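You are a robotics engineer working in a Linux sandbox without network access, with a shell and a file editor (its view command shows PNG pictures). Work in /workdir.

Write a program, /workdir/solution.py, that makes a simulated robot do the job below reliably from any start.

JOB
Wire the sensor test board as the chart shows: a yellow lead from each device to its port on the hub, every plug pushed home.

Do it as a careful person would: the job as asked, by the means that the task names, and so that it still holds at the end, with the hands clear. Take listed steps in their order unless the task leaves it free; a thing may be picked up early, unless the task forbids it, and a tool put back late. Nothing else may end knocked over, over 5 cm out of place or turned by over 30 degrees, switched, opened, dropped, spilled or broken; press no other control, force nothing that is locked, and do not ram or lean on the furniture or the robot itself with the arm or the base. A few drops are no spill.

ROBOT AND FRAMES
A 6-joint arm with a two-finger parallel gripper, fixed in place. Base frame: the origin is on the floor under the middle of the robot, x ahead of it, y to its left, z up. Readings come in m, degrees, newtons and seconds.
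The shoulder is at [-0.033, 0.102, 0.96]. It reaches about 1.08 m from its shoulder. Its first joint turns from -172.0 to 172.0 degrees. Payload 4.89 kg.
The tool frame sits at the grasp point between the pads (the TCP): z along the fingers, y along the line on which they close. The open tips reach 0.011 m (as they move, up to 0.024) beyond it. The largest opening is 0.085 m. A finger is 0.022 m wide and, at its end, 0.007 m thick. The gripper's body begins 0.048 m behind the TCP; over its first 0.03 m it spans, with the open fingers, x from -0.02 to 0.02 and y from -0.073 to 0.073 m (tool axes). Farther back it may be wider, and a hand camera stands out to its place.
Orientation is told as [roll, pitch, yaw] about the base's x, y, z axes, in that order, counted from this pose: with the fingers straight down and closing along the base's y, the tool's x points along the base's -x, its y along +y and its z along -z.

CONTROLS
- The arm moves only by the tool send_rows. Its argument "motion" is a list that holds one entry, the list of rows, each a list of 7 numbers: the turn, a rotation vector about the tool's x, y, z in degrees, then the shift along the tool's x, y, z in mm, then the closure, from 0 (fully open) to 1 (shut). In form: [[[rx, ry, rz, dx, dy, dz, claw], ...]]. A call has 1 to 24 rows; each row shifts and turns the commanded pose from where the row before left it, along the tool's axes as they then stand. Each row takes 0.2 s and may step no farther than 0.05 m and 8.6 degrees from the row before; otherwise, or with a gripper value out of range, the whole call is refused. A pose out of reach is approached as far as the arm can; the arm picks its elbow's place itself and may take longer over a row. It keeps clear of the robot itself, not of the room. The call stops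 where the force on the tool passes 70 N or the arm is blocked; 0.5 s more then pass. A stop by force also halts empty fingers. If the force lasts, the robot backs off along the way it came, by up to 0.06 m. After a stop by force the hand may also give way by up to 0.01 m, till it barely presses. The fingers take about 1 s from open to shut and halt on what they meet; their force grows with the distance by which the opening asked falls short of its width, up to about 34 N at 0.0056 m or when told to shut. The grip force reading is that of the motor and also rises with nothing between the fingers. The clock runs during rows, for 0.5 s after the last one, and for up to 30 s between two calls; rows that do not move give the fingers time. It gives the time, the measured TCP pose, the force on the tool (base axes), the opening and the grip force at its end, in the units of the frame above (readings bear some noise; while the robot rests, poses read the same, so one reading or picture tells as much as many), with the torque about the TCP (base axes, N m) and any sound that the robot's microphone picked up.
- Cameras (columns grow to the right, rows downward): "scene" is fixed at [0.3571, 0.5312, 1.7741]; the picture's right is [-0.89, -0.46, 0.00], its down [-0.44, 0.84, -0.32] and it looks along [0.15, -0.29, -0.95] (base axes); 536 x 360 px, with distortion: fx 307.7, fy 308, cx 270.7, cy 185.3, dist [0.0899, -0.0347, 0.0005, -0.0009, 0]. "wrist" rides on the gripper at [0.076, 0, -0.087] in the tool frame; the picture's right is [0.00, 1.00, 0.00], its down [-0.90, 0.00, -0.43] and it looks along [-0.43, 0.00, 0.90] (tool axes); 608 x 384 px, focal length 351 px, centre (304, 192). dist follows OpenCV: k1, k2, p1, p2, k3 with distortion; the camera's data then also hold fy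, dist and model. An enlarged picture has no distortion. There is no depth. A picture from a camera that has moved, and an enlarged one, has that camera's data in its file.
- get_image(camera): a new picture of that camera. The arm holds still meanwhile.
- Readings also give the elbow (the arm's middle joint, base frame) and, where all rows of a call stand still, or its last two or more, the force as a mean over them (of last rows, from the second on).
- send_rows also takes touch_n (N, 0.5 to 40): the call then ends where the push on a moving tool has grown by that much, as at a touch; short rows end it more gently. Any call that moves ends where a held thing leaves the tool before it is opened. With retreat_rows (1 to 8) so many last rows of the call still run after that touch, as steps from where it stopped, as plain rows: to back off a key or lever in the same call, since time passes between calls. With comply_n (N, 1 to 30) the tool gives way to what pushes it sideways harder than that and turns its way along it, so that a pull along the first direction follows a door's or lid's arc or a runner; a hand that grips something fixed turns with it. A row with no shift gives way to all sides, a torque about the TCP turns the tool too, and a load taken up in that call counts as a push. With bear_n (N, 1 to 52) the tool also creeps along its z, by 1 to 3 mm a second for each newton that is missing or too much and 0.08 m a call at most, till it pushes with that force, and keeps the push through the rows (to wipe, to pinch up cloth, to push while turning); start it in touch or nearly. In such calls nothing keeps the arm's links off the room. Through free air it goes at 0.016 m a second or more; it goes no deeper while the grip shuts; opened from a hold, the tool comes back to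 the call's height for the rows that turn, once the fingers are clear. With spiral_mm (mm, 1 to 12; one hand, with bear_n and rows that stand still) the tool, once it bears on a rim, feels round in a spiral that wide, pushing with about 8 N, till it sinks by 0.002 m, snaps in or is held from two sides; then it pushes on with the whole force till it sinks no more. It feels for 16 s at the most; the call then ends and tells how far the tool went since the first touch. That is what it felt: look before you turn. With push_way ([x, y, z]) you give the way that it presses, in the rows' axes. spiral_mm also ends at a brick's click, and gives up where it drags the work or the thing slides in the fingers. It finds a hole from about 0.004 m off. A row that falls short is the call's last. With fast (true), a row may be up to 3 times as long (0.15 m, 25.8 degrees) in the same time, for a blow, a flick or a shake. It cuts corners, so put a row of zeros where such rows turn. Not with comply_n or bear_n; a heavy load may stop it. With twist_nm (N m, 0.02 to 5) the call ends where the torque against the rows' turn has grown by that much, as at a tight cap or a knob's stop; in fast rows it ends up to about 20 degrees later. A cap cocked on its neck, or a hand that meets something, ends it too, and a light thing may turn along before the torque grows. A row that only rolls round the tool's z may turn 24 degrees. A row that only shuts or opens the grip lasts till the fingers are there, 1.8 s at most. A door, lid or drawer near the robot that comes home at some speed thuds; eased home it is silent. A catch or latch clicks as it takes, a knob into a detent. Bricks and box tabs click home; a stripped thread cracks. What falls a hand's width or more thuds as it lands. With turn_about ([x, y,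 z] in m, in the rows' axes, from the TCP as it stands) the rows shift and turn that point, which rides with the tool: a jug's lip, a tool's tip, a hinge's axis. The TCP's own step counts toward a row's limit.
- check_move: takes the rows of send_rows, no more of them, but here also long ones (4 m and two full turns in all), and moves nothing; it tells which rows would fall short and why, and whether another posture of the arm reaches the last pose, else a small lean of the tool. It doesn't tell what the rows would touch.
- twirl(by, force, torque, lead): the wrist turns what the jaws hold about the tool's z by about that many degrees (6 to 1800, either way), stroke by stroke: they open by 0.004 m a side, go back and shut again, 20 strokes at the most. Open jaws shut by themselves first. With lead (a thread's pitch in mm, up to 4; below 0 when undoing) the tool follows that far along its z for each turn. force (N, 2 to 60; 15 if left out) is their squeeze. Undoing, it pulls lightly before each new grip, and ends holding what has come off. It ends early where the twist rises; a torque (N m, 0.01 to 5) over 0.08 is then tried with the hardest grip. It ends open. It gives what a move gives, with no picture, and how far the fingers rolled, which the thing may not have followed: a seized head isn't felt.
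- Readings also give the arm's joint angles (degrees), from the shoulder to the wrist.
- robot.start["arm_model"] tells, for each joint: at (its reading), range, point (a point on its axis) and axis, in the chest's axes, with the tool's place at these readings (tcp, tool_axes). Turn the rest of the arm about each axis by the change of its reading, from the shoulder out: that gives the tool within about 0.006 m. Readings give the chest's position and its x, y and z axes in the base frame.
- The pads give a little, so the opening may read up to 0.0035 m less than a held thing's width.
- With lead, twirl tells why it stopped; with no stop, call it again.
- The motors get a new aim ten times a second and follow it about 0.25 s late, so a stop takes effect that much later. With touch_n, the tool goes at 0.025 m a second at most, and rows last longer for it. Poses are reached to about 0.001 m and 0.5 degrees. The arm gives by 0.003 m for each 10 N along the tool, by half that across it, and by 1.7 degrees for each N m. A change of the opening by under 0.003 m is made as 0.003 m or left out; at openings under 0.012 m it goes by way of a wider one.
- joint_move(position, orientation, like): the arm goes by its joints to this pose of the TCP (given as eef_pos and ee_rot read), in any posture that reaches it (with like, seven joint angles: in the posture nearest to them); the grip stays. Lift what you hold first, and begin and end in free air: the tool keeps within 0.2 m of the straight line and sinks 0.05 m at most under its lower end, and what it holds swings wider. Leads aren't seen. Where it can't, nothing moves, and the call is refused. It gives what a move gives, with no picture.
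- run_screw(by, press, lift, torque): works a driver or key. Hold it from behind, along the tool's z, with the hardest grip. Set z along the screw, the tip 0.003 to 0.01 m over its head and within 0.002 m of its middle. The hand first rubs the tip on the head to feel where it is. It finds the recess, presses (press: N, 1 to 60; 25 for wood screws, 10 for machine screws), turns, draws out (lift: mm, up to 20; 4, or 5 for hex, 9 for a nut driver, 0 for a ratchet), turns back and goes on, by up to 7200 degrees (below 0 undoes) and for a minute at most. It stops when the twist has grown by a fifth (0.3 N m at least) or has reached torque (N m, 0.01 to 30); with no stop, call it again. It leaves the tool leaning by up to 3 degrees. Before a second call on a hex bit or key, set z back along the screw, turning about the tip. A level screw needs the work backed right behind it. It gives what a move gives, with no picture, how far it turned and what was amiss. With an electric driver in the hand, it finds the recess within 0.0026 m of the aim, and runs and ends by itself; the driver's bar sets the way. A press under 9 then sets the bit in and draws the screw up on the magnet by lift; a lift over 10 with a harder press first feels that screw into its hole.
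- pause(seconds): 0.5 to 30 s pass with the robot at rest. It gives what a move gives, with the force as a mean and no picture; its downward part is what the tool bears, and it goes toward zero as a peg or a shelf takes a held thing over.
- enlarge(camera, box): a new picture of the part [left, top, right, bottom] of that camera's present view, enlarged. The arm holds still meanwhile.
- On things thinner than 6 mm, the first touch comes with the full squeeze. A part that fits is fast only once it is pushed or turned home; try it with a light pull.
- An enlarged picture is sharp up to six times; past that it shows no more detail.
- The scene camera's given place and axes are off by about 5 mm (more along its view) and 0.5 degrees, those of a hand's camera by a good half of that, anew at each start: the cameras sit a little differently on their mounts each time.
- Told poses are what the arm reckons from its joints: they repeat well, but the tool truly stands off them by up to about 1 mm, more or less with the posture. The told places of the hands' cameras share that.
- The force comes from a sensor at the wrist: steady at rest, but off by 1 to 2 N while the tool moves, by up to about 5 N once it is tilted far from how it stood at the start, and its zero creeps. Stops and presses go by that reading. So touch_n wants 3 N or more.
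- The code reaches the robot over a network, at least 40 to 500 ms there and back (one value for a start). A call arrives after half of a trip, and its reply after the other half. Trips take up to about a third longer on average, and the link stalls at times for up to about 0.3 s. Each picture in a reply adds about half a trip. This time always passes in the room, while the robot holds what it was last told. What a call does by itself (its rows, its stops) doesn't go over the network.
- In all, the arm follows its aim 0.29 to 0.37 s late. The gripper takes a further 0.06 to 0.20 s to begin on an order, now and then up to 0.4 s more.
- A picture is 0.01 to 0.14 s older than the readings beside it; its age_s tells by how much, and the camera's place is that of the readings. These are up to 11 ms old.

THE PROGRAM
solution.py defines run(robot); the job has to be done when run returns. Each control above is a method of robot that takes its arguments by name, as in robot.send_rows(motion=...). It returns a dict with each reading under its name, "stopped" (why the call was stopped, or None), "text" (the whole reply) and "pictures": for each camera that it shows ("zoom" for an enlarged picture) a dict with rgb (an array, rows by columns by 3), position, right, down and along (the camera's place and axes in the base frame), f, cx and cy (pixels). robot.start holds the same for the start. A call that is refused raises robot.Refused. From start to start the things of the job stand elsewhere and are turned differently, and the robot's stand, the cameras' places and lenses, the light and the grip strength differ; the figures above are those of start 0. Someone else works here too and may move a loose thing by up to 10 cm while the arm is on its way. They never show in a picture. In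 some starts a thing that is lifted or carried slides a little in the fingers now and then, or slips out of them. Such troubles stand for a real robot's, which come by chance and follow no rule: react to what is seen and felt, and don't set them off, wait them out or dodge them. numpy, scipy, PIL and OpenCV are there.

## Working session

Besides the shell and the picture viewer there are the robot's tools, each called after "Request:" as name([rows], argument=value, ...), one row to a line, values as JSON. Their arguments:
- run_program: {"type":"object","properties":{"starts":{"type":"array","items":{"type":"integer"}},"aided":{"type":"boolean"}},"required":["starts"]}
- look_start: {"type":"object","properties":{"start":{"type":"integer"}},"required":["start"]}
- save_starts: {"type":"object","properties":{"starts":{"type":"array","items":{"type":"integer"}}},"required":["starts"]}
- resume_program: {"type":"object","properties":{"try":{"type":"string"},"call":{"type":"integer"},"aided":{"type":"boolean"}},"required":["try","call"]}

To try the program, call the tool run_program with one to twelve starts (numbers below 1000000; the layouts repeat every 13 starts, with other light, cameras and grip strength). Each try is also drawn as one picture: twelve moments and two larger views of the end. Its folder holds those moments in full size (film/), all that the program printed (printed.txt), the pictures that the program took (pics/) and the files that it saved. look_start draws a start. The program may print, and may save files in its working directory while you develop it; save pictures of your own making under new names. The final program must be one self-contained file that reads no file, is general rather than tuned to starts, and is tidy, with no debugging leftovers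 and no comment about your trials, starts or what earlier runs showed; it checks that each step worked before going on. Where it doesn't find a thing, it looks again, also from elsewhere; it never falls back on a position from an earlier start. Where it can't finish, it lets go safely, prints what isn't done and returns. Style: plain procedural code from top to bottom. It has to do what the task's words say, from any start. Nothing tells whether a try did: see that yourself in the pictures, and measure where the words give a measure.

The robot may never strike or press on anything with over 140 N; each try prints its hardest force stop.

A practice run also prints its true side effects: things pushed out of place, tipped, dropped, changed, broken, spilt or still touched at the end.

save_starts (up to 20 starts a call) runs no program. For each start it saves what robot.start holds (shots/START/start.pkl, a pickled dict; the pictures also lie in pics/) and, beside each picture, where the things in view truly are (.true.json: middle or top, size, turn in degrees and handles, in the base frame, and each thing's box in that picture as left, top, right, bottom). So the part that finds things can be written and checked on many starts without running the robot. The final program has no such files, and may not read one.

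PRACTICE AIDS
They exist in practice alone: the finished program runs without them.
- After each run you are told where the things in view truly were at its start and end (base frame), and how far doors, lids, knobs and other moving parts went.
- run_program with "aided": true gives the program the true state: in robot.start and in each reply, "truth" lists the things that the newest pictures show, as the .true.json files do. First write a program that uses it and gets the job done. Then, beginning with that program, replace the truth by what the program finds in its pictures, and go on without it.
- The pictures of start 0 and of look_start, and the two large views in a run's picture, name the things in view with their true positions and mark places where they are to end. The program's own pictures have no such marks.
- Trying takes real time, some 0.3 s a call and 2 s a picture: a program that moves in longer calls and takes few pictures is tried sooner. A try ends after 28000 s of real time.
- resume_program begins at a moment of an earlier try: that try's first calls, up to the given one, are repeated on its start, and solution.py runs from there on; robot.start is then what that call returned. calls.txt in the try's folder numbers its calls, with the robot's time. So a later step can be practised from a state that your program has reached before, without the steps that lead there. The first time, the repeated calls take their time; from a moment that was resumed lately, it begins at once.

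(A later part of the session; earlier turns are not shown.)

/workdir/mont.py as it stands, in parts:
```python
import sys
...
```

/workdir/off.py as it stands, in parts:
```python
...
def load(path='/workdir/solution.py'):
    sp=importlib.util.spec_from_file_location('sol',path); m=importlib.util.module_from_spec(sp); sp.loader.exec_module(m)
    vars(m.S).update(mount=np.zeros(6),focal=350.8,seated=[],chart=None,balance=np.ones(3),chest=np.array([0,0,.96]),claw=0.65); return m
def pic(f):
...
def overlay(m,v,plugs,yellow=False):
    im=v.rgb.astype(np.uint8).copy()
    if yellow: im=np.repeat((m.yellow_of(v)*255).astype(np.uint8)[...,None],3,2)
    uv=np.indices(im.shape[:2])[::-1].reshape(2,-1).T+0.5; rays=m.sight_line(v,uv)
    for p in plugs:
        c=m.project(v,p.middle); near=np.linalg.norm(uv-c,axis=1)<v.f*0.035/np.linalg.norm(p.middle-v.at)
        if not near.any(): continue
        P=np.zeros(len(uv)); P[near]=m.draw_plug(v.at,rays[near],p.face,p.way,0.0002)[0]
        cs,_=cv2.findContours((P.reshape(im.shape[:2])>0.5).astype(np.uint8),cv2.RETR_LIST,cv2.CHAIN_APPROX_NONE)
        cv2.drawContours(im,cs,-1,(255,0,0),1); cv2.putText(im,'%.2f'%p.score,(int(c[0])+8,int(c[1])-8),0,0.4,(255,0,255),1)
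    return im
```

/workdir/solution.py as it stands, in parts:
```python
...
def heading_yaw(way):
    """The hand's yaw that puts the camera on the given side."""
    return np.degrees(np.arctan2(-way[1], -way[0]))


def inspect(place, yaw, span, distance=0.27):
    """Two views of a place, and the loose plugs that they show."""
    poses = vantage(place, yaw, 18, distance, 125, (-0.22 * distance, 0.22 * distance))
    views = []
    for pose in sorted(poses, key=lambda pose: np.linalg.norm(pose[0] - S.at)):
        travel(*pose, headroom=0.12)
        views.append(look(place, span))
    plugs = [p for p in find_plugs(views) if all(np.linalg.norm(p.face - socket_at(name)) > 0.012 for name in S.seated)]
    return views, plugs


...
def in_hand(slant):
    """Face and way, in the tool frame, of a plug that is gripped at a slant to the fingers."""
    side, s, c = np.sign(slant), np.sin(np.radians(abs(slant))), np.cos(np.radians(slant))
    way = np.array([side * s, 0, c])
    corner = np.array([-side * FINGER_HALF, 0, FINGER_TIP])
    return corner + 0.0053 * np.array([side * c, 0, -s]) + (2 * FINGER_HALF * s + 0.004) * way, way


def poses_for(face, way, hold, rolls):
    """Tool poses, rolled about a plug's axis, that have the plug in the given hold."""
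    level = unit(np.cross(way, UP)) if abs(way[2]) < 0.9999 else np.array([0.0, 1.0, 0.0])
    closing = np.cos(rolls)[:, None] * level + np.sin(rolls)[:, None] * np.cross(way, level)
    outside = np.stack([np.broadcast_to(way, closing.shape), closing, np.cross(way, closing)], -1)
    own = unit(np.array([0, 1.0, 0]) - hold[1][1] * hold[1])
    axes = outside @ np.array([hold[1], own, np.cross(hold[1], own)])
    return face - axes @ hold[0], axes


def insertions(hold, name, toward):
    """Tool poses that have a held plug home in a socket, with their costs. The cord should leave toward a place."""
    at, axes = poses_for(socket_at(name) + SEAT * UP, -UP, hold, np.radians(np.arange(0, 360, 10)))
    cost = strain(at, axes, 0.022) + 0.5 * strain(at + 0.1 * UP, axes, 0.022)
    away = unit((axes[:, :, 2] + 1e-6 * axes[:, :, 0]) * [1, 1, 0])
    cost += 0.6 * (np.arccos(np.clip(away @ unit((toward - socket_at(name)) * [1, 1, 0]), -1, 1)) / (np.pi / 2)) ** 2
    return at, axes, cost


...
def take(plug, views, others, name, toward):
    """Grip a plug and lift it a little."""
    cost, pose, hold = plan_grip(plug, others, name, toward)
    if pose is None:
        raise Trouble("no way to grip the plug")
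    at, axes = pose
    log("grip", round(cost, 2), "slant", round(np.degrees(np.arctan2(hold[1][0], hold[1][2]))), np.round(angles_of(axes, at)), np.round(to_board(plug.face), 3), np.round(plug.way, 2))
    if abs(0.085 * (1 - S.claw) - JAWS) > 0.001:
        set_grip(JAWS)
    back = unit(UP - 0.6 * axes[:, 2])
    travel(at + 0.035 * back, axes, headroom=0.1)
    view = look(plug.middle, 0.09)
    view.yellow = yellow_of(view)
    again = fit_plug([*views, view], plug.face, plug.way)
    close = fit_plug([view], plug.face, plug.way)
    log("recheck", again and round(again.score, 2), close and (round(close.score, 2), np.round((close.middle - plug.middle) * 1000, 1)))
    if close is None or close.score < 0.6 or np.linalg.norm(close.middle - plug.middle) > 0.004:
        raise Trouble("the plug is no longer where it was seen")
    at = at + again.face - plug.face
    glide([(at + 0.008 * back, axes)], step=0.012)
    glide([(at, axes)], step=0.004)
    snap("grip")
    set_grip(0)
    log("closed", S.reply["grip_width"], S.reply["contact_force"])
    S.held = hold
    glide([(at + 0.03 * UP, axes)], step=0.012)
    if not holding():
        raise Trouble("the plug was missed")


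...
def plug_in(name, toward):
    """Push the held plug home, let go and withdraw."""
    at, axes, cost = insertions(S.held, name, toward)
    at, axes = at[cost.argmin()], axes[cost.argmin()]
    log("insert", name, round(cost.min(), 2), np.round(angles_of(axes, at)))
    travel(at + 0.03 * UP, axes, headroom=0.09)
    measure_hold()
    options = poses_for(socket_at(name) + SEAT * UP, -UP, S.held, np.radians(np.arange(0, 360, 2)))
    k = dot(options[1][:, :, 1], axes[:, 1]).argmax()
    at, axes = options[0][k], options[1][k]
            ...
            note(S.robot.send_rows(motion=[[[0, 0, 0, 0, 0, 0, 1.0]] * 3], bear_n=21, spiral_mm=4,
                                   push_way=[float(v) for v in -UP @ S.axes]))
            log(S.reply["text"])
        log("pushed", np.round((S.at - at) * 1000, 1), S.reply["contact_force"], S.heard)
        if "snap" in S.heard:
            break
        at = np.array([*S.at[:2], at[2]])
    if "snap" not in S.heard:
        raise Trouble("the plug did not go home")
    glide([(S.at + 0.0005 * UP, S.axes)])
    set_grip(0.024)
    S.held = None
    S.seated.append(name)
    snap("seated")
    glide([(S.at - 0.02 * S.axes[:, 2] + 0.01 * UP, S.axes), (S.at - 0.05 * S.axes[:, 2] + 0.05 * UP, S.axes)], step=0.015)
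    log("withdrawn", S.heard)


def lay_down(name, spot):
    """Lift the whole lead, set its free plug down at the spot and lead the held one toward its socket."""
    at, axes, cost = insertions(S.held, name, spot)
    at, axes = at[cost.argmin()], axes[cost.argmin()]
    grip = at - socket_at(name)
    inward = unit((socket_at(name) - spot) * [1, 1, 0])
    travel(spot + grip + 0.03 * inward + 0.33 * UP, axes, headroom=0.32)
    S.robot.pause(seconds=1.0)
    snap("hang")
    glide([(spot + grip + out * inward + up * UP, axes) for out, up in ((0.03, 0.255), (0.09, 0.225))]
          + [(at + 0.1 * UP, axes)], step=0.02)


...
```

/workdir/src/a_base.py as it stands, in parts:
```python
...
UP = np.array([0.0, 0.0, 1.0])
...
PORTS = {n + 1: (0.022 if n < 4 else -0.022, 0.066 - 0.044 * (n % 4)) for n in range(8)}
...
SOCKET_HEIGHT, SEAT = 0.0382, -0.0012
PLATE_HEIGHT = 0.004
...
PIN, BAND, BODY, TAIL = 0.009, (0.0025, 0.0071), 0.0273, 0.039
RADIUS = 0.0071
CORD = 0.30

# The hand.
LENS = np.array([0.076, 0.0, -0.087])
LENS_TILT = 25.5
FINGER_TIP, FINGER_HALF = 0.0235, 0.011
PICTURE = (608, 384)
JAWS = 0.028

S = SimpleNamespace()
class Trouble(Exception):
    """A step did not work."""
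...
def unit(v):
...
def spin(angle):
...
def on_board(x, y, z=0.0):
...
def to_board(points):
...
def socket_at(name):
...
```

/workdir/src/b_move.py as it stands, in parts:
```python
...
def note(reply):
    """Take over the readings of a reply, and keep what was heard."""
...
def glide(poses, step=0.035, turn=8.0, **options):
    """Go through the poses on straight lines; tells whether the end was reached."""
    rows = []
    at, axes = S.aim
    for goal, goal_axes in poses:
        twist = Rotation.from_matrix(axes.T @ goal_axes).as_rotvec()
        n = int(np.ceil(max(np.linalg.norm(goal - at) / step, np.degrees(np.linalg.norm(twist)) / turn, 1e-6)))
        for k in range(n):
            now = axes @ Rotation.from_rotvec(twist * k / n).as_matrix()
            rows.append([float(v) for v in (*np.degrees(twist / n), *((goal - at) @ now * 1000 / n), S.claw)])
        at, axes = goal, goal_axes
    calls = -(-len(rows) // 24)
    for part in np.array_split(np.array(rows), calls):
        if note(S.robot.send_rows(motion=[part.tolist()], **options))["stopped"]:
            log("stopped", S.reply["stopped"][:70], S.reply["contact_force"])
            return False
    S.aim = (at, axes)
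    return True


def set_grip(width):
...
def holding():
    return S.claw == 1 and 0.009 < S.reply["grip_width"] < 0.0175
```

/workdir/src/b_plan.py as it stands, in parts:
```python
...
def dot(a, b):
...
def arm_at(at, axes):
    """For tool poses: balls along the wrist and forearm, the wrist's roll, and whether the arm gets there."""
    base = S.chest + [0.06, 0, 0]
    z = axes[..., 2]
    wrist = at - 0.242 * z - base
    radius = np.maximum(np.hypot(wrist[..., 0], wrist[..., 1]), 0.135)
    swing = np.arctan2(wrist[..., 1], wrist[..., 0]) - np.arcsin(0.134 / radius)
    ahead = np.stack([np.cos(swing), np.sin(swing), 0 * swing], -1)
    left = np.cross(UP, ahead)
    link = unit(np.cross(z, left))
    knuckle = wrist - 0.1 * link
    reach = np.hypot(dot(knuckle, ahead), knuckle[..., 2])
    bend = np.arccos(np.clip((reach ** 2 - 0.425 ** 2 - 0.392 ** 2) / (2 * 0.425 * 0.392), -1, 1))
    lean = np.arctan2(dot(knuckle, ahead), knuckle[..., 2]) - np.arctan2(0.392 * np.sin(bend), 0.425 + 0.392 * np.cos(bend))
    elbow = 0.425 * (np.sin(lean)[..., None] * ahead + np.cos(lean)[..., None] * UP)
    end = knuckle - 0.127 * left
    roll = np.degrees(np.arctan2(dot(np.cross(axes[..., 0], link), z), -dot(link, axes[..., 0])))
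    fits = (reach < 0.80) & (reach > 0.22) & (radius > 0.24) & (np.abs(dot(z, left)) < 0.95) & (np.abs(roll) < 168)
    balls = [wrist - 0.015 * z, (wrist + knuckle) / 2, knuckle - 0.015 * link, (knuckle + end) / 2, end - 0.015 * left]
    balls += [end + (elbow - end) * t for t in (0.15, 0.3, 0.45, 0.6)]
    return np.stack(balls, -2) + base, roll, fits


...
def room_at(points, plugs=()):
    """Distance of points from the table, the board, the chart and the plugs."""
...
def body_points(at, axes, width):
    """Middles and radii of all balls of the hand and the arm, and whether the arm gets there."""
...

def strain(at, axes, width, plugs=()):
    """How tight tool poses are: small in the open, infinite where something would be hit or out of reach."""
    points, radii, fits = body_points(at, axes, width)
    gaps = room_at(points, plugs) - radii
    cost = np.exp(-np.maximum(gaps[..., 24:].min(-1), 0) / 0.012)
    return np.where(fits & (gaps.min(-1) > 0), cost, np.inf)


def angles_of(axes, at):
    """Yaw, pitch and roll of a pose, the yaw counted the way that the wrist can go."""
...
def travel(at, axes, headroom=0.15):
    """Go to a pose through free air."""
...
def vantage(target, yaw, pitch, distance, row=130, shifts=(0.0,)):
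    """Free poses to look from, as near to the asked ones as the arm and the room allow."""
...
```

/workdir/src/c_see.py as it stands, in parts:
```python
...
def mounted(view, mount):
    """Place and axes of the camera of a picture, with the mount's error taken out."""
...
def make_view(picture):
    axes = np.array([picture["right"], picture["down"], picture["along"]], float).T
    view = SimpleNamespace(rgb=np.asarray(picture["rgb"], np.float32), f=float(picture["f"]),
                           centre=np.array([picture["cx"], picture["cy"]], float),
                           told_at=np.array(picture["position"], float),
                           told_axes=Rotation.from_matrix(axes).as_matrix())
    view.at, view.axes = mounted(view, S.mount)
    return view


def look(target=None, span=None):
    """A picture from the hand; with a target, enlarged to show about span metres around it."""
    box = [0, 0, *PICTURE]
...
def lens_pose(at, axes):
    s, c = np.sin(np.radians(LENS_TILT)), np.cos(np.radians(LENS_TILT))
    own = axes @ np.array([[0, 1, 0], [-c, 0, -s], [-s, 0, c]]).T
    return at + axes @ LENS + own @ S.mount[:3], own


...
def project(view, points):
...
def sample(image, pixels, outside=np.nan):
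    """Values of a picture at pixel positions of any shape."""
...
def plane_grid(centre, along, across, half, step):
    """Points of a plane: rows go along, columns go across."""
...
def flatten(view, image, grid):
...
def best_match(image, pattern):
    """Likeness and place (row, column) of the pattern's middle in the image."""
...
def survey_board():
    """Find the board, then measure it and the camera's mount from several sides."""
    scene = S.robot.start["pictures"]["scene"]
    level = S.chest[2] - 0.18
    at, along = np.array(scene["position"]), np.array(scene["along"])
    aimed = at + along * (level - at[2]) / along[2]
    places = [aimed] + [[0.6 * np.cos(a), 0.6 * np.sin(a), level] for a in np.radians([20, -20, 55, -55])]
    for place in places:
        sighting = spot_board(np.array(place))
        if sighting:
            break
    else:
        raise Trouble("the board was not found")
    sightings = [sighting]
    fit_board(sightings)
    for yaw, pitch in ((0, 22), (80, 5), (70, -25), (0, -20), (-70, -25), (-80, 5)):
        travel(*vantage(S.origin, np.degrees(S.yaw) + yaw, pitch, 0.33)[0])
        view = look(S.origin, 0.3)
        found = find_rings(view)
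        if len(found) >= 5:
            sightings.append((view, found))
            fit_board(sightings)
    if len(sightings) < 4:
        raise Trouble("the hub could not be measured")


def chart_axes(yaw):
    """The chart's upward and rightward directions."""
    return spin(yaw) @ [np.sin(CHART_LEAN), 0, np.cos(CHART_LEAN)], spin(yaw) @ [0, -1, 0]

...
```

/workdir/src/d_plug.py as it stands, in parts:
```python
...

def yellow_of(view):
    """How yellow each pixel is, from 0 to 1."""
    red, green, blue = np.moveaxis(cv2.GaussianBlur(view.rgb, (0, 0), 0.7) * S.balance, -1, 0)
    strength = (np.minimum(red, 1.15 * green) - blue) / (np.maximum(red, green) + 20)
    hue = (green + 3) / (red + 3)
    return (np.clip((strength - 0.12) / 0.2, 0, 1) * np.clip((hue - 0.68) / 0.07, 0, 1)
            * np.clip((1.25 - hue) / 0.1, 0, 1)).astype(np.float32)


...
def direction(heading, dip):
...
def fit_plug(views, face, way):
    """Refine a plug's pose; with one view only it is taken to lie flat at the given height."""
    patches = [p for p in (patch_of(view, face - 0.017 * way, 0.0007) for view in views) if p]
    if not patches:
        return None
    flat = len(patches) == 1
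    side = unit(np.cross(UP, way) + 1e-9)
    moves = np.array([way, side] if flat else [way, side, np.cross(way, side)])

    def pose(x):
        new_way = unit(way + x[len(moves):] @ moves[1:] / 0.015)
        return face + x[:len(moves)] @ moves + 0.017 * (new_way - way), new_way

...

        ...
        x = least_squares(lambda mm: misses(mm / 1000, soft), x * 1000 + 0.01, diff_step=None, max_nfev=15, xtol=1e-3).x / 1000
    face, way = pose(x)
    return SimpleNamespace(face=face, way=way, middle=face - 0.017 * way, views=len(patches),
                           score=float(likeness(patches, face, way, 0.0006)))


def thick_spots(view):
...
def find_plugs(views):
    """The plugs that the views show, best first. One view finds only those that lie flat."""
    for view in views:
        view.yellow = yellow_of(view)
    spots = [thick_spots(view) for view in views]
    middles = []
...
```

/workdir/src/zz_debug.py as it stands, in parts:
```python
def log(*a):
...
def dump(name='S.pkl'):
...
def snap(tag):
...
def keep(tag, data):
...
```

```bash
cd /workdir; python3 - <<'E'
p='src/a_base.py';s=open(p).read()
s=s.replace("LENS = np.array([0.076, 0.0, -0.087])\nLENS_TILT = 25.5","LENS = np.array([0.0765, 0.0, -0.0868])\nLENS_AXES = np.array([[0, 1, 0], [-0.9028, 0, -0.4301], [-0.4301, 0, 0.9028]]).T")
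s=s.replace("JAWS = 0.028","JAWS = 0.026")
s=s.replace("RADIUS = 0.0071\n","RADIUS = 0.0071\nEDGES = (0.0022, 0.0082, 0.028)\n")
open(p,'w').write(s)
p='src/c_see.py';s=open(p).read()
s=s.replace('''    s, c = np.sin(np.radians(LENS_TILT)), np.cos(np.radians(LENS_TILT))
    own = axes @ np.array([[0, 1, 0], [-c, 0, -s], [-s, 0, c]]).T
''','''    own = axes @ LENS_AXES
''')
s=s.replace('''    view.at, view.axes = mounted(view, S.mount)
''','''    view.at, view.axes = mounted(view, S.mount)
    view.tool_axes = view.told_axes @ LENS_AXES.T
    view.tool_at = view.told_at - view.tool_axes @ LENS
    view.yellow = yellow_of(view.rgb)
    view.reported = (S.at, S.axes, S.aim)
''')
s=s.replace('''        raise Trouble("the hub could not be measured")
''','''        raise Trouble("the hub could not be measured")
    rings = [socket_at(port) + 0.006 * spin(angle)[0] for port in PORTS for angle in range(6)]
    white = np.nanmedian([sample(view.rgb, project(view, np.array(rings))) for view, _ in sightings], axis=(0, 1))
    S.balance = white.mean() / white
    keep("survey", sightings)
''')
open(p,'w').write(s)
p='src/d_plug.py';s=open(p).read()
s=s.replace("def yellow_of(view):","def yellow_of(rgb):").replace("cv2.GaussianBlur(view.rgb, (0, 0), 0.7) * S.balance","cv2.GaussianBlur(rgb, (0, 0), 0.7) * S.balance")
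s=s.replace('''    for view in views:
        view.yellow = yellow_of(view)
''','')
s=s.replace('''    face, way = pose(x)
    return''','''    face, way = pose(x)
    if abs(way[2]) < 0.09 and abs((face - 0.017 * way)[2] - S.table - RADIUS) < 0.0015:
        way = unit(way * [1, 1, 0])
        face = np.array([*face[:2], S.table + RADIUS])
    return''')
open(p,'w').write(s)
E
sed -i 's/m.yellow_of(v)/m.yellow_of(v.rgb)/; s/claw=0.65)/claw=0.65,at=None,axes=None,aim=None)/' off.py
cat > src/e_work.py <<'E'
# ---------------------------------------------------------------- looking for plugs

def heading_yaw(way):
    """The hand's yaw that puts the camera on the given side."""
    return np.degrees(np.arctan2(-way[1], -way[0]))


def loose(plugs):
    return [p for p in plugs if all(np.linalg.norm(p.face - socket_at(name)) > 0.012 for name in S.seated)]


def inspect(place, yaw, span, distance=0.27):
    """Two views of a place, and the loose plugs that they show."""
    poses = vantage(place, yaw, 18, distance, 125, (-0.22 * distance, 0.22 * distance))
    views = []
    for pose in sorted(poses, key=lambda pose: np.linalg.norm(pose[0] - S.at)):
        travel(*pose, headroom=0.14)
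        views.append(look(place, span))
    return views, loose(find_plugs(views))


def scan_side(side):
    """Look over the table on one side of the board; keep its picture and the plugs that lie flat there."""
    middle = on_board(0.04, side * 0.27, RADIUS - SOCKET_HEIGHT)
    travel(*vantage(middle, side * 75, 15, 0.42, 120)[0])
    view = look(middle, 0.75)
    view.gap = cv2.distanceTransform(np.uint8(view.yellow < 0.5), cv2.DIST_L2, 3)
    view.plugs = [p for p in find_plugs([view]) if side * to_board(p.face)[1] > 0.12]
    S.sides[side] = view
    log("side", side, [tuple(np.round(to_board(p.face)[:2] * 100).astype(int).tolist()) for p in view.plugs])
    return view.plugs


def clutter(points):
    """How close points on the table are to the leads that were last seen there, from 0 to 1."""
    gaps = [sample(view.gap, project(view, points), 1e3) * ((points - view.at) @ view.axes[:, 2]) / view.f
            for view in S.sides.values()]
    return np.exp(-np.min(gaps, axis=0) / 0.015)


# ---------------------------------------------------------------- planning

def in_hand(slant):
    """Face and way, in the tool frame, of a plug that is gripped at a slant to the fingers."""
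    s, c = np.sin(np.radians(slant)), np.cos(np.radians(slant))
    way, inward = np.array([s, 0, c]), np.sign(slant) * np.array([c, 0, -s])
    corners = np.array([[-FINGER_HALF, 0, FINGER_TIP], [FINGER_HALF, 0, FINGER_TIP]])
    return ((corners @ inward).min() + 0.0058) * inward + ((corners @ way).max() + 0.0035) * way, way


def poses_for(face, way, hold, rolls):
    """Tool poses, rolled about a plug's axis, that have the plug in the given hold."""
    level = unit(np.cross(way, UP)) if abs(way[2]) < 0.9999 else np.array([0.0, 1.0, 0.0])
    rolls = np.radians(np.asarray(rolls))[:, None]
    closing = np.cos(rolls) * level + np.sin(rolls) * np.cross(way, level)
    outside = np.stack([np.broadcast_to(way, closing.shape), closing, np.cross(way, closing)], -1)
    axes = outside @ np.array([hold[1], [0, 1, 0], np.cross(hold[1], [0, 1, 0])])
    return face - axes @ hold[0], axes


def grips(plug, slant, others):
    """Tool poses that grip a plug at a slant, with their costs."""
    rolls = np.array([0, 5, -5, 10, -10, 15, -15, 25, -25, 45, -45, 70, -70, 90])
    at, axes = poses_for(plug.face, plug.way, in_hand(slant), np.concatenate([rolls, rolls + 180]))
    points, radii, _ = body_points(at, axes, JAWS)
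    lift = np.clip(0.0006 - (room_at(points[:, :12]) - radii[:12]).min(-1), 0, 0.003)
    at = at + lift[:, None] * UP
    cost = strain(at, axes, JAWS, others, 0.001) + 0.5 * strain(at + 0.06 * UP, axes, JAWS)
    return at, axes, cost + 2 * axes[:, 2, 1] ** 2 + 250 * lift


def insertions(hold, name, toward):
    """Tool poses that have a held plug home in a socket, with their costs. The cord should leave toward a place."""
    at, axes = poses_for(socket_at(name) + SEAT * UP, -UP, hold, range(0, 360, 10))
    cost = strain(at, axes, 0.022, slack=0.001) + 0.5 * strain(at + 0.1 * UP, axes, 0.022)
    away = unit((axes[:, :, 2] + 1e-6 * axes[:, :, 0]) * [1, 1, 0])
    cost += 0.6 * (np.arccos(np.clip(away @ unit((toward - socket_at(name)) * [1, 1, 0]), -1, 1)) / (np.pi / 2)) ** 2
    return at, axes, cost


def plan_grip(plug, others, name=None, toward=None):
    """The cheapest grip of a plug, for a socket or else just to move it: its cost and the tool pose."""
    best = (np.inf, None)
    for slant in (25, 30, 35, 40, 45, 52, -35, -45) if name else (45, 60, 75, 90, 105, -60, -75, -90):
        at, axes, cost = grips(plug, slant, others)
        if name and np.isfinite(cost.min()):
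            cost += insertions(in_hand(slant), name, toward)[2].min() + abs(slant) / 25 + 0.5 * (slant < 0)
        elif not name:
            cost += axes[:, 2, 2] + 1
        if cost.min() < best[0]:
            best = (cost.min(), (at[cost.argmin()], axes[cost.argmin()]))
    return best


def lying(face, way):
    """A plug as it would lie flat there."""
    on_plate = np.all(np.abs(to_board(face)[:2]) < (0.15, 0.2))
    face = np.array([*face[:2], S.table + RADIUS + on_plate * PLATE_HEIGHT])
    return SimpleNamespace(face=face, way=way, middle=face - 0.017 * way)


def crowding(plug):
    """How much is in the way of a plug that is to lie there."""
    line = plug.face + np.linspace(0.02, -0.07, 7)[:, None] * plug.way
    return clutter(line).mean() + np.exp(-(room_at(line + 0.03 * UP).min() - 0.01) / 0.008)


def landing(port, device):
    """Where to set down a lead's free plug while its other plug goes into the port."""
    best = (np.inf, None)
    for heading in np.radians(np.arange(0, 360, 10)):
        way = direction(heading, 0)
        plug = lying(socket_at(port) + 0.25 * way, way)
        x, y, _ = to_board(plug.face)
        if abs(x + 0.01) < 0.1:
            cost = 3 * crowding(plug) + 3 * abs(x) + WISH[device] * np.sign(y) * -5
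            cost += min(grips(plug, slant, [])[2].min() + slant / 25 for slant in (35, 45, 52))
            if cost < best[0]:
                best = (cost, plug.face)
    if best[1] is None:
        raise Trouble("there is no room to lay the lead out")
    log("landing", round(best[0], 2), np.round(to_board(best[1]), 3))
    return best[1]


# ---------------------------------------------------------------- gripping and plugging in

def take(plug, views, pose):
    """Grip a plug with the tool in the given pose, and lift it a little."""
    at, axes = pose
    face, way = (plug.face - at) @ axes, plug.way @ axes
    log("grip slant", round(np.degrees(np.arctan2(way[0], way[2]))), np.round(angles_of(axes, at)), np.round(to_board(plug.face), 3), np.round(plug.way, 2))
    if abs(0.085 * (1 - S.claw) - JAWS) > 0.001:
        set_grip(JAWS)
    back = unit(UP - 0.6 * axes[:, 2])
    travel(at + 0.035 * back, axes, headroom=0.14)
    view = look(plug.middle, 0.09)
    close = fit_plug([view], plug.face, plug.way)
    log("recheck", close and (round(close.score, 2), np.round((close.middle - plug.middle) * 1000, 1)))
    if close is None or close.score < 0.6 or np.linalg.norm(close.middle - plug.middle) > 0.004:
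        raise Trouble("the plug is no longer where it was seen")
    at = at + close.middle - plug.middle + np.clip(S.aim[0] - view.tool_at, -0.002, 0.002)
    glide([(at + 0.008 * back, axes), (at + 0.003 * back, axes), (at, axes)], step=0.01)
    set_grip(0)
    log("closed", S.reply["grip_width"], S.reply["contact_force"])
    S.held = (face * [1, 0, 1], way)
    glide([(at + 0.03 * UP, axes)], step=0.012)
    if not holding():
        raise Trouble("the plug was missed")


def measure_hold(view):
    """Where the held plug sits between the fingers, from the edges of its band and body in a picture."""
    face, way = S.held
    slant = np.arctan2(way[0], way[2])
    slide, side, turn = (v.reshape(-1, 1) for v in np.meshgrid(
        np.arange(-0.01, 0.0101, 0.00025), np.arange(-0.004, 0.0041, 0.001), np.radians(np.arange(-24, 25, 2))))
    ways = np.hstack([np.sin(slant + turn), 0 * turn, np.cos(slant + turn)])
    faces = face + 0.015 * (ways - way) + slide * way + side * np.cross([0, 1, 0], way)
    fronts = np.cross([0, 1, 0], ways) * np.sign(np.cross([0, 1, 0], way) @ (LENS - face))
    arc = np.radians(np.linspace(-36, 36, 5))[:, None]
    rim = 0.007 * (np.cos(arc) * fronts[:, None] + np.sin(arc) * [0, 1, 0])
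    pixels_per_mm = view.f / 130
    red = cv2.GaussianBlur(np.log(view.rgb[..., 0] + 8), (0, 0), 0.35 * pixels_per_mm)
    rise = np.gradient(red, axis=0) * pixels_per_mm * (-1 if (way @ LENS_AXES)[1] > 0 else 1)
    steps = [sample(rise, project(view, view.tool_at + ((faces - s * ways)[:, None] + rim) @ view.tool_axes.T), 0).mean(-1)
             for s in EDGES]
    band = np.minimum(-steps[0], 1) + np.minimum(steps[1], 1)
    score = band + np.minimum(np.abs(steps[2]), 0.5) - 0.03 * ((slide / 0.004) ** 2 + (side / 0.0012) ** 2 + (turn / 0.14) ** 2)[:, 0]
    k = score.argmax()
    log("hold", np.round([slide[k, 0] * 1000, side[k, 0] * 1000, np.degrees(turn[k, 0])], 1), np.round([v[k] for v in steps], 2))
    keep("hold", (view, S.held, (faces[k], ways[k])))
    if band[k] < 0.3:
        raise Trouble("the plug is not seen between the fingers")
    S.held = (faces[k], ways[k])


def see_socket(view, name):
    """The socket's place as this picture shows it, or as surveyed if its hole does not stand out."""
    step = 0.0002
    grid = plane_grid(socket_at(name), np.eye(3)[0], np.eye(3)[1], (0.008, 0.008), step)
    patch = plane_grid(np.zeros(3), np.eye(3)[0], np.eye(3)[1], (0.0055, 0.0055), step)
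    hole = np.clip((np.linalg.norm(patch, axis=-1) - 0.0031) / 0.0005 + 0.5, 0, 1)
    score, place = best_match(flatten(view, view.rgb.mean(2), grid), hole)
    log("hole", round(score, 2), np.round((grid[place] - socket_at(name)) * 1000, 1))
    return grid[place] if score > 0.75 else socket_at(name)


def push_home(at, axes):
    """Lower the held plug to where it would be home and push; tells whether it snapped in."""
    glide([(at + 0.013 * UP, axes)], step=0.008)
    S.heard = ""
    glide([(at - 0.008 * UP, axes)], step=0.002, touch_n=12)
    log("touch", np.round((S.at - at) * 1000, 1), S.reply["contact_force"], S.heard)
    if 0.0075 < S.at[2] - at[2] < 0.014:
        note(S.robot.send_rows(motion=[[[0, 0, 0, 0, 0, 0, 1.0]] * 3], bear_n=21, spiral_mm=4,
                               push_way=[float(v) for v in -UP @ S.axes]))
        log("spiral", np.round((S.at - at) * 1000, 1), S.reply["stopped"], S.heard)
    if "snap" not in S.heard and S.at[2] - at[2] < 0.0075:
        glide([(S.at - 0.014 * UP, axes)], step=0.002, touch_n=23)
        log("pushed", np.round((S.at - at) * 1000, 1), S.reply["contact_force"], S.heard)
    return "snap" in S.heard


def plug_in(name, toward):
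    """Push the held plug home, let go and withdraw."""
    at, axes, cost = insertions(S.held, name, toward)
    at, axes = at[cost.argmin()], axes[cost.argmin()]
    log("insert", name, round(cost.min(), 2), np.round(angles_of(axes, at)))
    travel(at + 0.024 * UP, axes, headroom=0.11)
    for attempt in range(3):
        view = look(socket_at(name) + 0.028 * UP, 0.125)
        measure_hold(view)
        seat = see_socket(view, name) + SEAT * UP + np.clip(S.aim[0] - view.tool_at, -0.002, 0.002)
        options = poses_for(seat, -UP, S.held, range(0, 360, 2))
        k = dot(options[1][:, :, 1], axes[:, 1]).argmax()
        at, axes = options[0][k], options[1][k]
        if push_home(at, axes):
            break
        snap("failed")
        glide([(at + 0.024 * UP, axes)], step=0.008)
    else:
        raise Trouble("the plug did not go home")
    glide([(S.at + 0.0005 * UP, S.axes)])
    set_grip(0.024)
    S.held = None
    S.seated.append(name)
    glide([(S.at - 0.02 * S.axes[:, 2] + 0.01 * UP, S.axes), (S.at - 0.06 * S.axes[:, 2] + 0.06 * UP, S.axes)], step=0.015)
    log("withdrawn", S.heard)


def lay_out(name, spot):
    """Lift the whole lead, set its free plug down at the spot and lead the held one toward its socket."""
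    at, axes, cost = insertions(S.held, name, spot)
    at, axes = at[cost.argmin()], axes[cost.argmin()]
    grip = at - socket_at(name)
    inward = unit((socket_at(name) - spot) * [1, 1, 0])
    travel(spot + grip + 0.055 * inward + 0.32 * UP, axes, headroom=0.32)
    S.robot.pause(seconds=1.0)
    glide([(spot + grip + out * inward + up * UP, axes) for out, up in ((0.055, 0.25), (0.115, 0.22))]
          + [(at + 0.1 * UP, axes)], step=0.02)


def put_down(side):
    """Lay the held plug flat on the table where it can be gripped well, and let go."""
    best = (np.inf, None)
    now = S.axes @ S.held[1]
    for x, y, heading in product(np.arange(-0.08, 0.13, 0.04), (0.21, 0.25), (-30, -50, -70, -90)):
        way = spin(S.yaw) @ direction(np.radians(heading * side), 0)
        plug = lying(on_board(x, side * y), way)
        at, axes = poses_for(plug.face + 0.001 * UP, way, S.held, (0, 180))
        cost = strain(at, axes, JAWS, slack=0.003) + 1 - axes[:, :, 1] @ S.axes[:, 1] + 1 - way @ now
        cost += 3 * crowding(plug) + 2 * np.linalg.norm(plug.face - S.at)
        if cost.min() < best[0]:
            cost += min(grips(plug, slant, [])[2].min() + strain(*(v[:1] for v in grips(lying(plug.face - 0.03 * way, way), slant, [])[:2]), JAWS, slack=0.001).min() * 0 for slant in (30, 35))
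            if cost.min() < best[0]:
                best = (cost.min(), (at[cost.argmin()], axes[cost.argmin()]), plug)
    (at, axes), plug = best[1:]
    log("put down", round(best[0], 2), np.round(to_board(plug.face), 3), np.round(plug.way, 2))
    travel(at + 0.02 * UP, axes, headroom=0.05)
    glide([(at, axes)], step=0.004, touch_n=5)
    set_grip(JAWS)
    S.held = None
    glide([(S.at + 0.04 * UP, axes)], step=0.015)
    return plug


def nearest(plugs, place):
    if not plugs:
        raise Trouble("no plug was found")
    plug = min(plugs, key=lambda p: np.linalg.norm(p.middle - place))
    return plug, [p for p in plugs if p is not plug]


WISH = {"NEST B": 1, "BELT": 1, "GATE": -1, "NEST A": 1, "READY": -1, "AIR": 1, "CLAMP": -1}


def wire(device, port):
    side = WISH[device] if S.sides[WISH[device]].plugs else -WISH[device]
    plugs = scan_side(side)
    spot = landing(port, device)
    plug = min(plugs, key=lambda p: min(plan_grip(p, [q for q in plugs if q is not p], port, spot)[0], 6) + 8 * np.linalg.norm(p.face - spot))
    for _ in range(3):
        views, near = inspect(plug.middle, heading_yaw(plug.way), 0.18)
        plug, others = nearest(near, plug.middle)
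        pose = plan_grip(plug, others, port, spot)[1]
        if pose:
            break
        take(plug, views, plan_grip(plug, others)[1])
        plug = put_down(side)
        snap("fetched")
    take(plug, views, pose)
    lay_out(port, spot)
    plug_in(port, spot)
    views, near = inspect(spot + 0.01 * UP, heading_yaw(spot - socket_at(port)), 0.3, 0.3)
    snap("lying")
    log([(np.round(to_board(p.face), 3), np.round(p.way, 2), round(p.score, 2)) for p in near])
    plug = min(near, key=lambda p: np.linalg.norm(p.middle - spot) - 0.1 * p.way @ unit(spot - socket_at(port)))
    take(plug, views, plan_grip(plug, [q for q in near if q is not plug], device, socket_at(port))[1])
    plug_in(device, socket_at(port))
    scan_side(side)
    snap("wired")


E
python3 - <<'E'
p='/workdir/src/b_plan.py';s=open(p).read()
s=s.replace("def strain(at, axes, width, plugs=()):","def strain(at, axes, width, plugs=(), slack=0.0):")
s=s.replace("fits & (gaps.min(-1) > 0)","fits & (gaps[..., :12].min(-1) > -slack) & (gaps[..., 12:].min(-1) > 0)")
s=s.replace("(reach < 0.80)","(reach < 0.806)")
open(p,'w').write(s)
p='/workdir/src/z_test3.py';s=open(p).read()
s=s.replace('''    dump()
    try:
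''','''    dump()
    S.sides = {}
    set_grip(JAWS)
    scan_side(-1), scan_side(1)
    try:
''')
open(p,'w').write(s)
E
python3 build.py z_test3.py
```

```text
(no output)
```

Request:
run_program(starts=[0], aided=true)

```text
start 0: the program ran to its end; ended at 519 s after 250 calls; force stops 0; side effects: tb lead5 a is still touched; picture: runs/015_start0/film.png
truly, at the start (base frame, m): yellow lead middle [0.498, 0.583, 0.743]; yellow plug middle [0.48, 0.483, 0.747], turned 8.0 degrees; yellow plug middle [0.52, 0.483, 0.747], turned 172.0 degrees; yellow lead middle [0.587, 0.556, 0.743]; yellow plug middle [0.556, 0.459, 0.747], turned 0.0 degrees; yellow plug middle [0.596, 0.454, 0.747], turned 165.0 degrees; yellow lead middle [0.689, 0.566, 0.743]; yellow plug middle [0.644, 0.475, 0.747], turned -9.0 degrees; yellow plug middle [0.682, 0.465, 0.747], turned 156.0 degrees; yellow lead middle [0.813, 0.547, 0.743]; yellow plug middle [0.767, 0.456, 0.747], turned -9.0 degrees; yellow plug middle [0.805, 0.446, 0.747], turned 155.0 degrees; yellow lead middle [0.517, -0.128, 0.743]; yellow plug middle [0.517, -0.026, 0.747], turned -3.0 degrees; yellow plug middle [0.556, -0.033, 0.747], turned 155.0 degrees; yellow lead middle [0.604, -0.138, 0.743]
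truly, at the end (base frame, m): yellow lead middle [0.586, 0.315, 0.825]; yellow plug middle [0.533, 0.276, 0.792], turned -69.0 degrees; yellow plug middle [0.645, 0.255, 0.792], turned 34.0 degrees; yellow lead middle [0.626, 0.253, 0.858]; yellow plug middle [0.577, 0.276, 0.792], turned -90.0 degrees; yellow plug middle [0.646, 0.164, 0.793], turned -25.0 degrees; yellow lead middle [0.571, 0.285, 0.828]; yellow plug middle [0.577, 0.188, 0.792], turned -74.0 degrees; yellow plug middle [0.645, 0.346, 0.793], turned 123.0 degrees; yellow lead middle [0.813, 0.547, 0.743]; yellow plug middle [0.767, 0.456, 0.747], turned -9.0 degrees; yellow plug middle [0.805, 0.446, 0.747], turned 155.0 degrees; yellow lead middle [0.512, 0.132, 0.824]; yellow plug middle [0.465, 0.21, 0.792], turned -81.0 degrees; yellow lead middle [0.549, 0.093, 0.796]; yellow plug middle [0.533, 0.19, 0.817], turned -86.0 degrees
0.2 0.  0. ]
[420] stopped stopped in row 9: the force on the tool changed by as much as was aske [0.1, 0.4, -0.5]
[420] touch [-0.4  0.4  2. ] [0.1, 0.4, -0.5]  
[423] stopped stopped in row 8: the force on the tool changed by as much as was aske [-0.9, -0.9, 0.2]
[423] pushed [ 0.1  0.1 -2.1] [-0.9, -0.9, 0.2]   snap
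[428] withdrawn   snap   
[436] side 1 [(25, 22), (21, 23)]
[436] ===== READY
[444] side -1 [(15, -26), (6, -23), (10, -24), (19, -27)]
[444] landing -2.98 [-0.022 -0.272 -0.031]
[450] grip slant 35 [-104.   55.    0.] [ 0.059 -0.232 -0.031] [ 0.24  0.97 -0.  ]
[456] recheck (0.97, array([ 0.1, -0.1,  0. ]))
[460] closed 0.014 [-0.6, -2.7, 10.9]
[473] insert 7 0.23 [-90. -35.   0.]
[475] hold [ 2. -1.  0.] [-0.55  0.72  0.5 ]
[475] hole 0.82 [ 0.4 -0.4  0. ]
[479] stopped stopped in row 6: the force on the tool changed by as much as was aske [0.1, 0.0, 0.3]
[479] touch [-0.1  1.   7.2] [0.1, 0.0, 0.3]  
[481] stopped stopped in row 7: the force on the tool changed by as much as was aske [-0.3, -0.2, -0.7]
[481] pushed [0.5 1.1 6.4] [-0.3, -0.2, -0.7]   
[483] hold [ 0.3 -1.   0. ] [-1.03  0.76  0.5 ]
[483] hole 0.04 [-2.4 -0.8  0. ]
[488] stopped stopped in row 7: the force on the tool changed by as much as was aske [0.0, -0.8, 0.9]
[488] touch [-0.3 -0.9  8.4] [0.0, -0.8, 0.9]  
[493] spiral [ 0.  -0.6  2.2] stopped in row 3: it sank and bears again, or is held from two sides; the commanded pose is now the measured one   
[495] stopped stopped in row 7: the force on the tool changed by as much as was aske [-0.4, 0.0, 0.2]
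[495] pushed [ 0.  -0.6  1.9] [-0.4, 0.0, 0.2]    
[498] hold [-0.5  0.  -2. ] [-0.88  0.73  0.5 ]
[498] hole 0.42 [0.8 0.4 0. ]
[502] stopped stopped in row 7: the force on the tool changed by as much as was aske [1.0, -2.0, -0.7]
[502] touch [ 0.6 -0.5  7.6] [1.0, -2.0, -0.7]  
[514] spiral [2.9 0.7 2.3] stopped in row 3: it sank and bears again, or is held from two sides; the commanded pose is now the measured one   
[516] stopped stopped in row 6: the force on the tool changed by as much as was aske [-3.1, -1.7, 1.1]
[516] pushed [2.5 0.3 2.5] [-3.1, -1.7, 1.1]    
Traceback (most recent call last):
  File "solution.py", line 976, in run
    wire(device, pairs[device])
    ~~~~^^^^^^^^^^^^^^^^^^^^^^^
  File "solution.py", line 946, in wire
    plug_in(port, spot)
    ~~~~~~~^^^^^^^^^^^^
  File "solution.py", line 875, in plug_in
    raise Trouble("the plug did not go home")
<run_path>.Trouble: the plug did not go home
```

```bash
cd /workdir; grep -v stopped runs/015_start0/printed.txt | grep -E 'grip|hold|hole|touch|pushed|spiral|====|closed|insert|landing|unfit' | cut -c1-110 | head -105; python3 mont.py v/m.png 4 0.95 $(ls runs/015_start0/s0*.png)
```

```text
[47] ===== NEST B
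[50] landing -2.12 [-0.108  0.301 -0.031]
[57] grip slant 35 [91. 55. -0.] [-0.074  0.258 -0.031] [ 0.02 -1.   -0.  ]
[65] closed 0.014 [-0.5, -0.3, -0.3]
[79] insert 5 0.07 [110. -35.  -0.]
[81] hold [0.5 0.  0. ] [-0.93  0.62  0.77]
[81] hole 0.98 [-0.2  0.2  0. ]
[85] touch [0.7 0.1 4.7] [0.2, -0.5, 0.2]  
[88] pushed [0.5 0.1 0.4] [-0.6, 0.0, 2.5]   snap
[103] grip slant 40 [-121.   50.   -8.] [ 0.004  0.309 -0.031] [ 0.42  0.91 -0.  ]
[113] closed 0.014 [2.0, -3.4, 11.5]
[115] insert NEST B 0.25 [160. -40.   0.]
[126] hold [ 1. -1. -4.] [-0.95  0.52  0.49]
[126] hole 0.94 [0.2 0.  0. ]
[130] touch [-0.2  0.   5.7] [0.7, -0.5, -0.1]  
[133] pushed [ 1.1 -0.6  0.8] [-0.7, -1.8, 22.0]   snap
[142] ===== BELT
[146] landing -2.87 [-0.103  0.282 -0.031]
[152] grip slant 35 [74. 55.  0.] [-0.01   0.241 -0.031] [-0.28 -0.96  0.  ]
[162] closed 0.014 [-0.3, -0.2, -1.1]
[175] insert 1 0.29 [ 90. -35.  -0.]
[177] hold [0.8 0.  0. ] [-0.84  0.57  0.74]
[177] hole 0.97 [0.2 0.2 0. ]
[181] touch [-0.8  0.3  5.6] [0.1, 0.5, 0.9]  
[184] pushed [-0.3 -0.2  1.3] [-0.3, 0.6, 2.2]   snap
[199] grip slant 35 [-76.  55.  -0.] [-0.067  0.324 -0.031] [-0.23  0.97 -0.  ]
[209] closed 0.0136 [0.9, -0.6, 5.7]
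[211] insert BELT 0.2 [110. -35.   0.]
[219] hold [ 2.3 -1.   0. ] [-0.96  0.65  0.62]
[219] hole 0.83 [0.2 0.  0. ]
[223] touch [-0.6  0.9  4.7] [0.2, 0.5, -0.2]  
[226] pushed [-0.3  0.2  0.5] [-0.7, 0.4, 1.9]   snap
[235] ===== GATE
[243] landing -2.53 [-0.107 -0.301 -0.031]
[250] grip slant 35 [-101.   55.    0.] [-0.035 -0.222 -0.031] [ 0.2   0.98 -0.  ]
[261] closed 0.014 [-0.3, -1.1, 2.4]
[274] insert 8 0.25 [-60. -35.  -0.]
[276] hold [1.3 0.  0. ] [-0.98  0.66  0.58]
[276] hole 0.98 [ 0.2 -0.4  0. ]
[280] touch [ 0.  -0.1  3.8] [0.1, -0.6, -1.7]  
[283] pushed [-0.1 -0.3 -0.4] [-0.3, 0.5, 1.1]   snap
[296] grip slant 35 [104.  55.   0.] [ 0.016 -0.347 -0.031] [ 0.25 -0.97 -0.  ]
[307] closed 0.014 [-0.6, 0.2, 3.5]
[309] insert GATE 0.05 [-40. -35.  -0.]
[320] hold [2. 0. 2.] [-0.9   0.72  0.54]
[320] hole 0.95 [ 0.  -0.4  0. ]
[324] touch [ 0.9 -1.   5.5] [0.2, -0.9, 1.4]  
[327] pushed [ 0.7 -0.8  1.2] [1.1, -0.5, 1.2]   snap
[336] ===== NEST A
[344] landing -2.32 [ 0.022  0.228 -0.031]
[351] grip slant 52 [71. 38. -6.] [ 0.085  0.252 -0.031] [-0.26 -0.96 -0.  ]
[361] closed 0.014 [-0.6, 0.0, -1.0]
[374] insert 3 0.87 [100. -52.   0.]
[376] hold [ 0.8 -1.  -2. ] [-0.88  0.46  0.55]
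[376] hole 0.97 [0.2 1.  0. ]
[380] touch [0.1 1.1 4.1] [-0.2, 0.1, 1.5]  
[383] pushed [ 0.1  0.3 -0.6] [-0.7, -0.2, 3.4]   snap
[399] grip slant 35 [-106.   40.   13.] [ 0.014  0.213 -0.032] [ 0.43  0.87 -0.25]
[410] closed 0.014 [-0.3, -0.1, 2.6]
[412] insert NEST A 0.18 [-90. -35.   0.]
[416] hold [1.8 0.  2. ] [-1.08  0.83  0.54]
[416] hole 0.83 [0.2 0.  0. ]
[420] touch [-0.4  0.4  2. ] [0.1, 0.4, -0.5]  
[423] pushed [ 0.1  0.1 -2.1] [-0.9, -0.9, 0.2]   snap
[436] ===== READY
[444] landing -2.98 [-0.022 -0.272 -0.031]
[450] grip slant 35 [-104.   55.    0.] [ 0.059 -0.232 -0.031] [ 0.24  0.97 -0.  ]
[460] closed 0.014 [-0.6, -2.7, 10.9]
[473] insert 7 0.23 [-90. -35.   0.]
[475] hold [ 2. -1.  0.] [-0.55  0.72  0.5 ]
[475] hole 0.82 [ 0.4 -0.4  0. ]
[479] touch [-0.1  1.   7.2] [0.1, 0.0, 0.3]  
[481] pushed [0.5 1.1 6.4] [-0.3, -0.2, -0.7]   
[483] hold [ 0.3 -1.   0. ] [-1.03  0.76  0.5 ]
[483] hole 0.04 [-2.4 -0.8  0. ]
[488] touch [-0.3 -0.9  8.4] [0.0, -0.8, 0.9]  
[495] pushed [ 0.  -0.6  1.9] [-0.4, 0.0, 0.2]    
[498] hold [-0.5  0.  -2. ] [-0.88  0.73  0.5 ]
[498] hole 0.42 [0.8 0.4 0. ]
[502] touch [ 0.6 -0.5  7.6] [1.0, -2.0, -0.7]  
[516] pushed [2.5 0.3 2.5] [-3.1, -1.7, 1.1]    
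```

View /workdir/v/m.png

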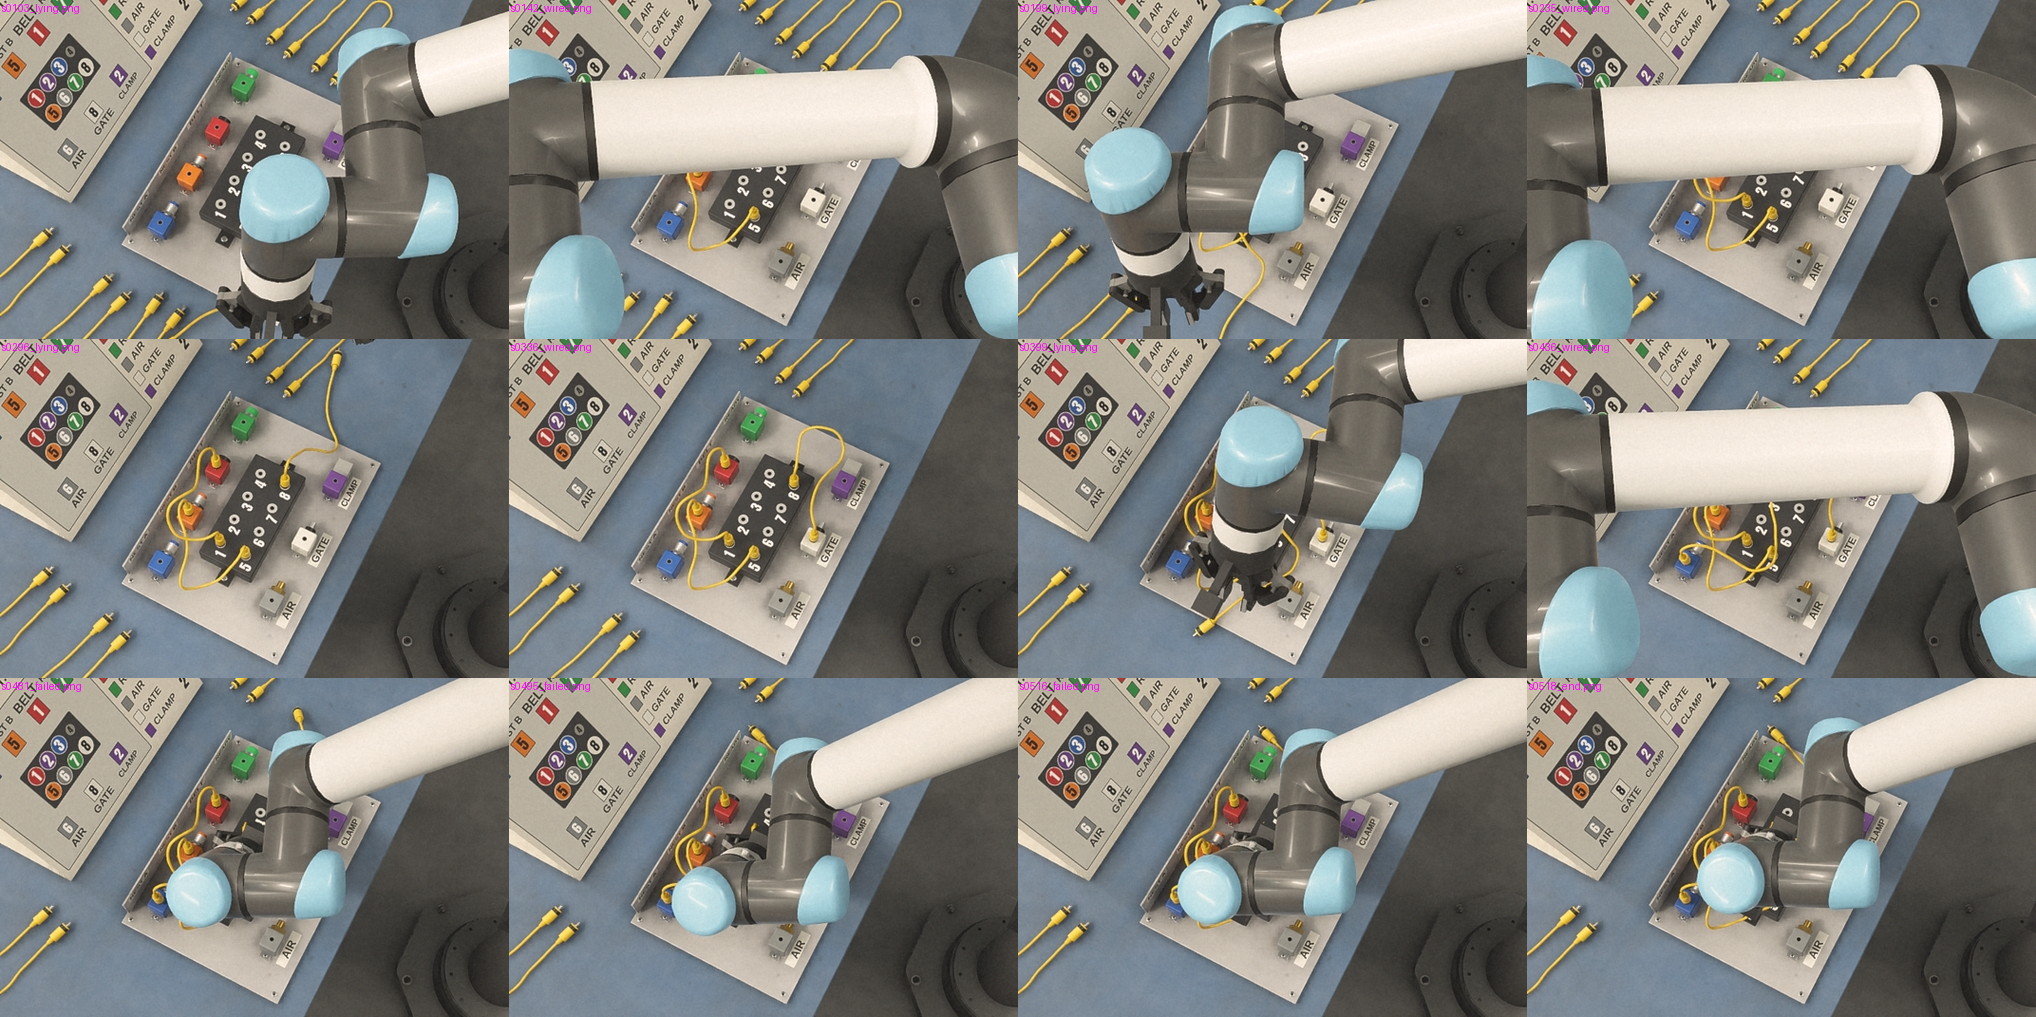

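```bash
cd /workdir; cat > hold.py <<'E'
import pickle,numpy as np,cv2,off,glob,sys
m=off.load()
ims=[]
fs=sorted(glob.glob(f'runs/{sys.argv[1]}/k*hold.pkl'))
fs=eval('fs['+sys.argv[2]+']')
for f in fs:
    v,h0,h1=pickle.load(open(f,'rb'))
    im=(255*(v.rgb/255)**0.65).astype(np.uint8).copy()
    face,way=h1; n=np.cross([0,1,0],way); ph=np.radians(np.linspace(-50,50,9))[:,None]
    for s in m.EDGES:
        P=face-s*way+0.007*(np.cos(ph)*n+np.sin(ph)*[0,1,0])
        for u in m.project(v,v.tool_at+P@v.tool_axes.T): cv2.circle(im,(int(u[0]),int(u[1])),1,(255,0,0),-1)
    u=m.project(v,v.tool_at+v.tool_axes@(face+0.009*way)); cv2.circle(im,(int(u[0]),int(u[1])),2,(0,255,0),-1)
    cv2.putText(im,f.split('/')[-1][:5],(4,14),0,0.5,(255,0,255),1)
    ims.append(im)
while len(ims)%3: ims.append(0*ims[0])
cv2.imwrite('v/m.png',np.vstack([np.hstack(ims[i:i+3]) for i in range(0,len(ims),3)])[...,::-1])
E
python3 hold.py 015_start0 -6:
```

```text
(no output)
```

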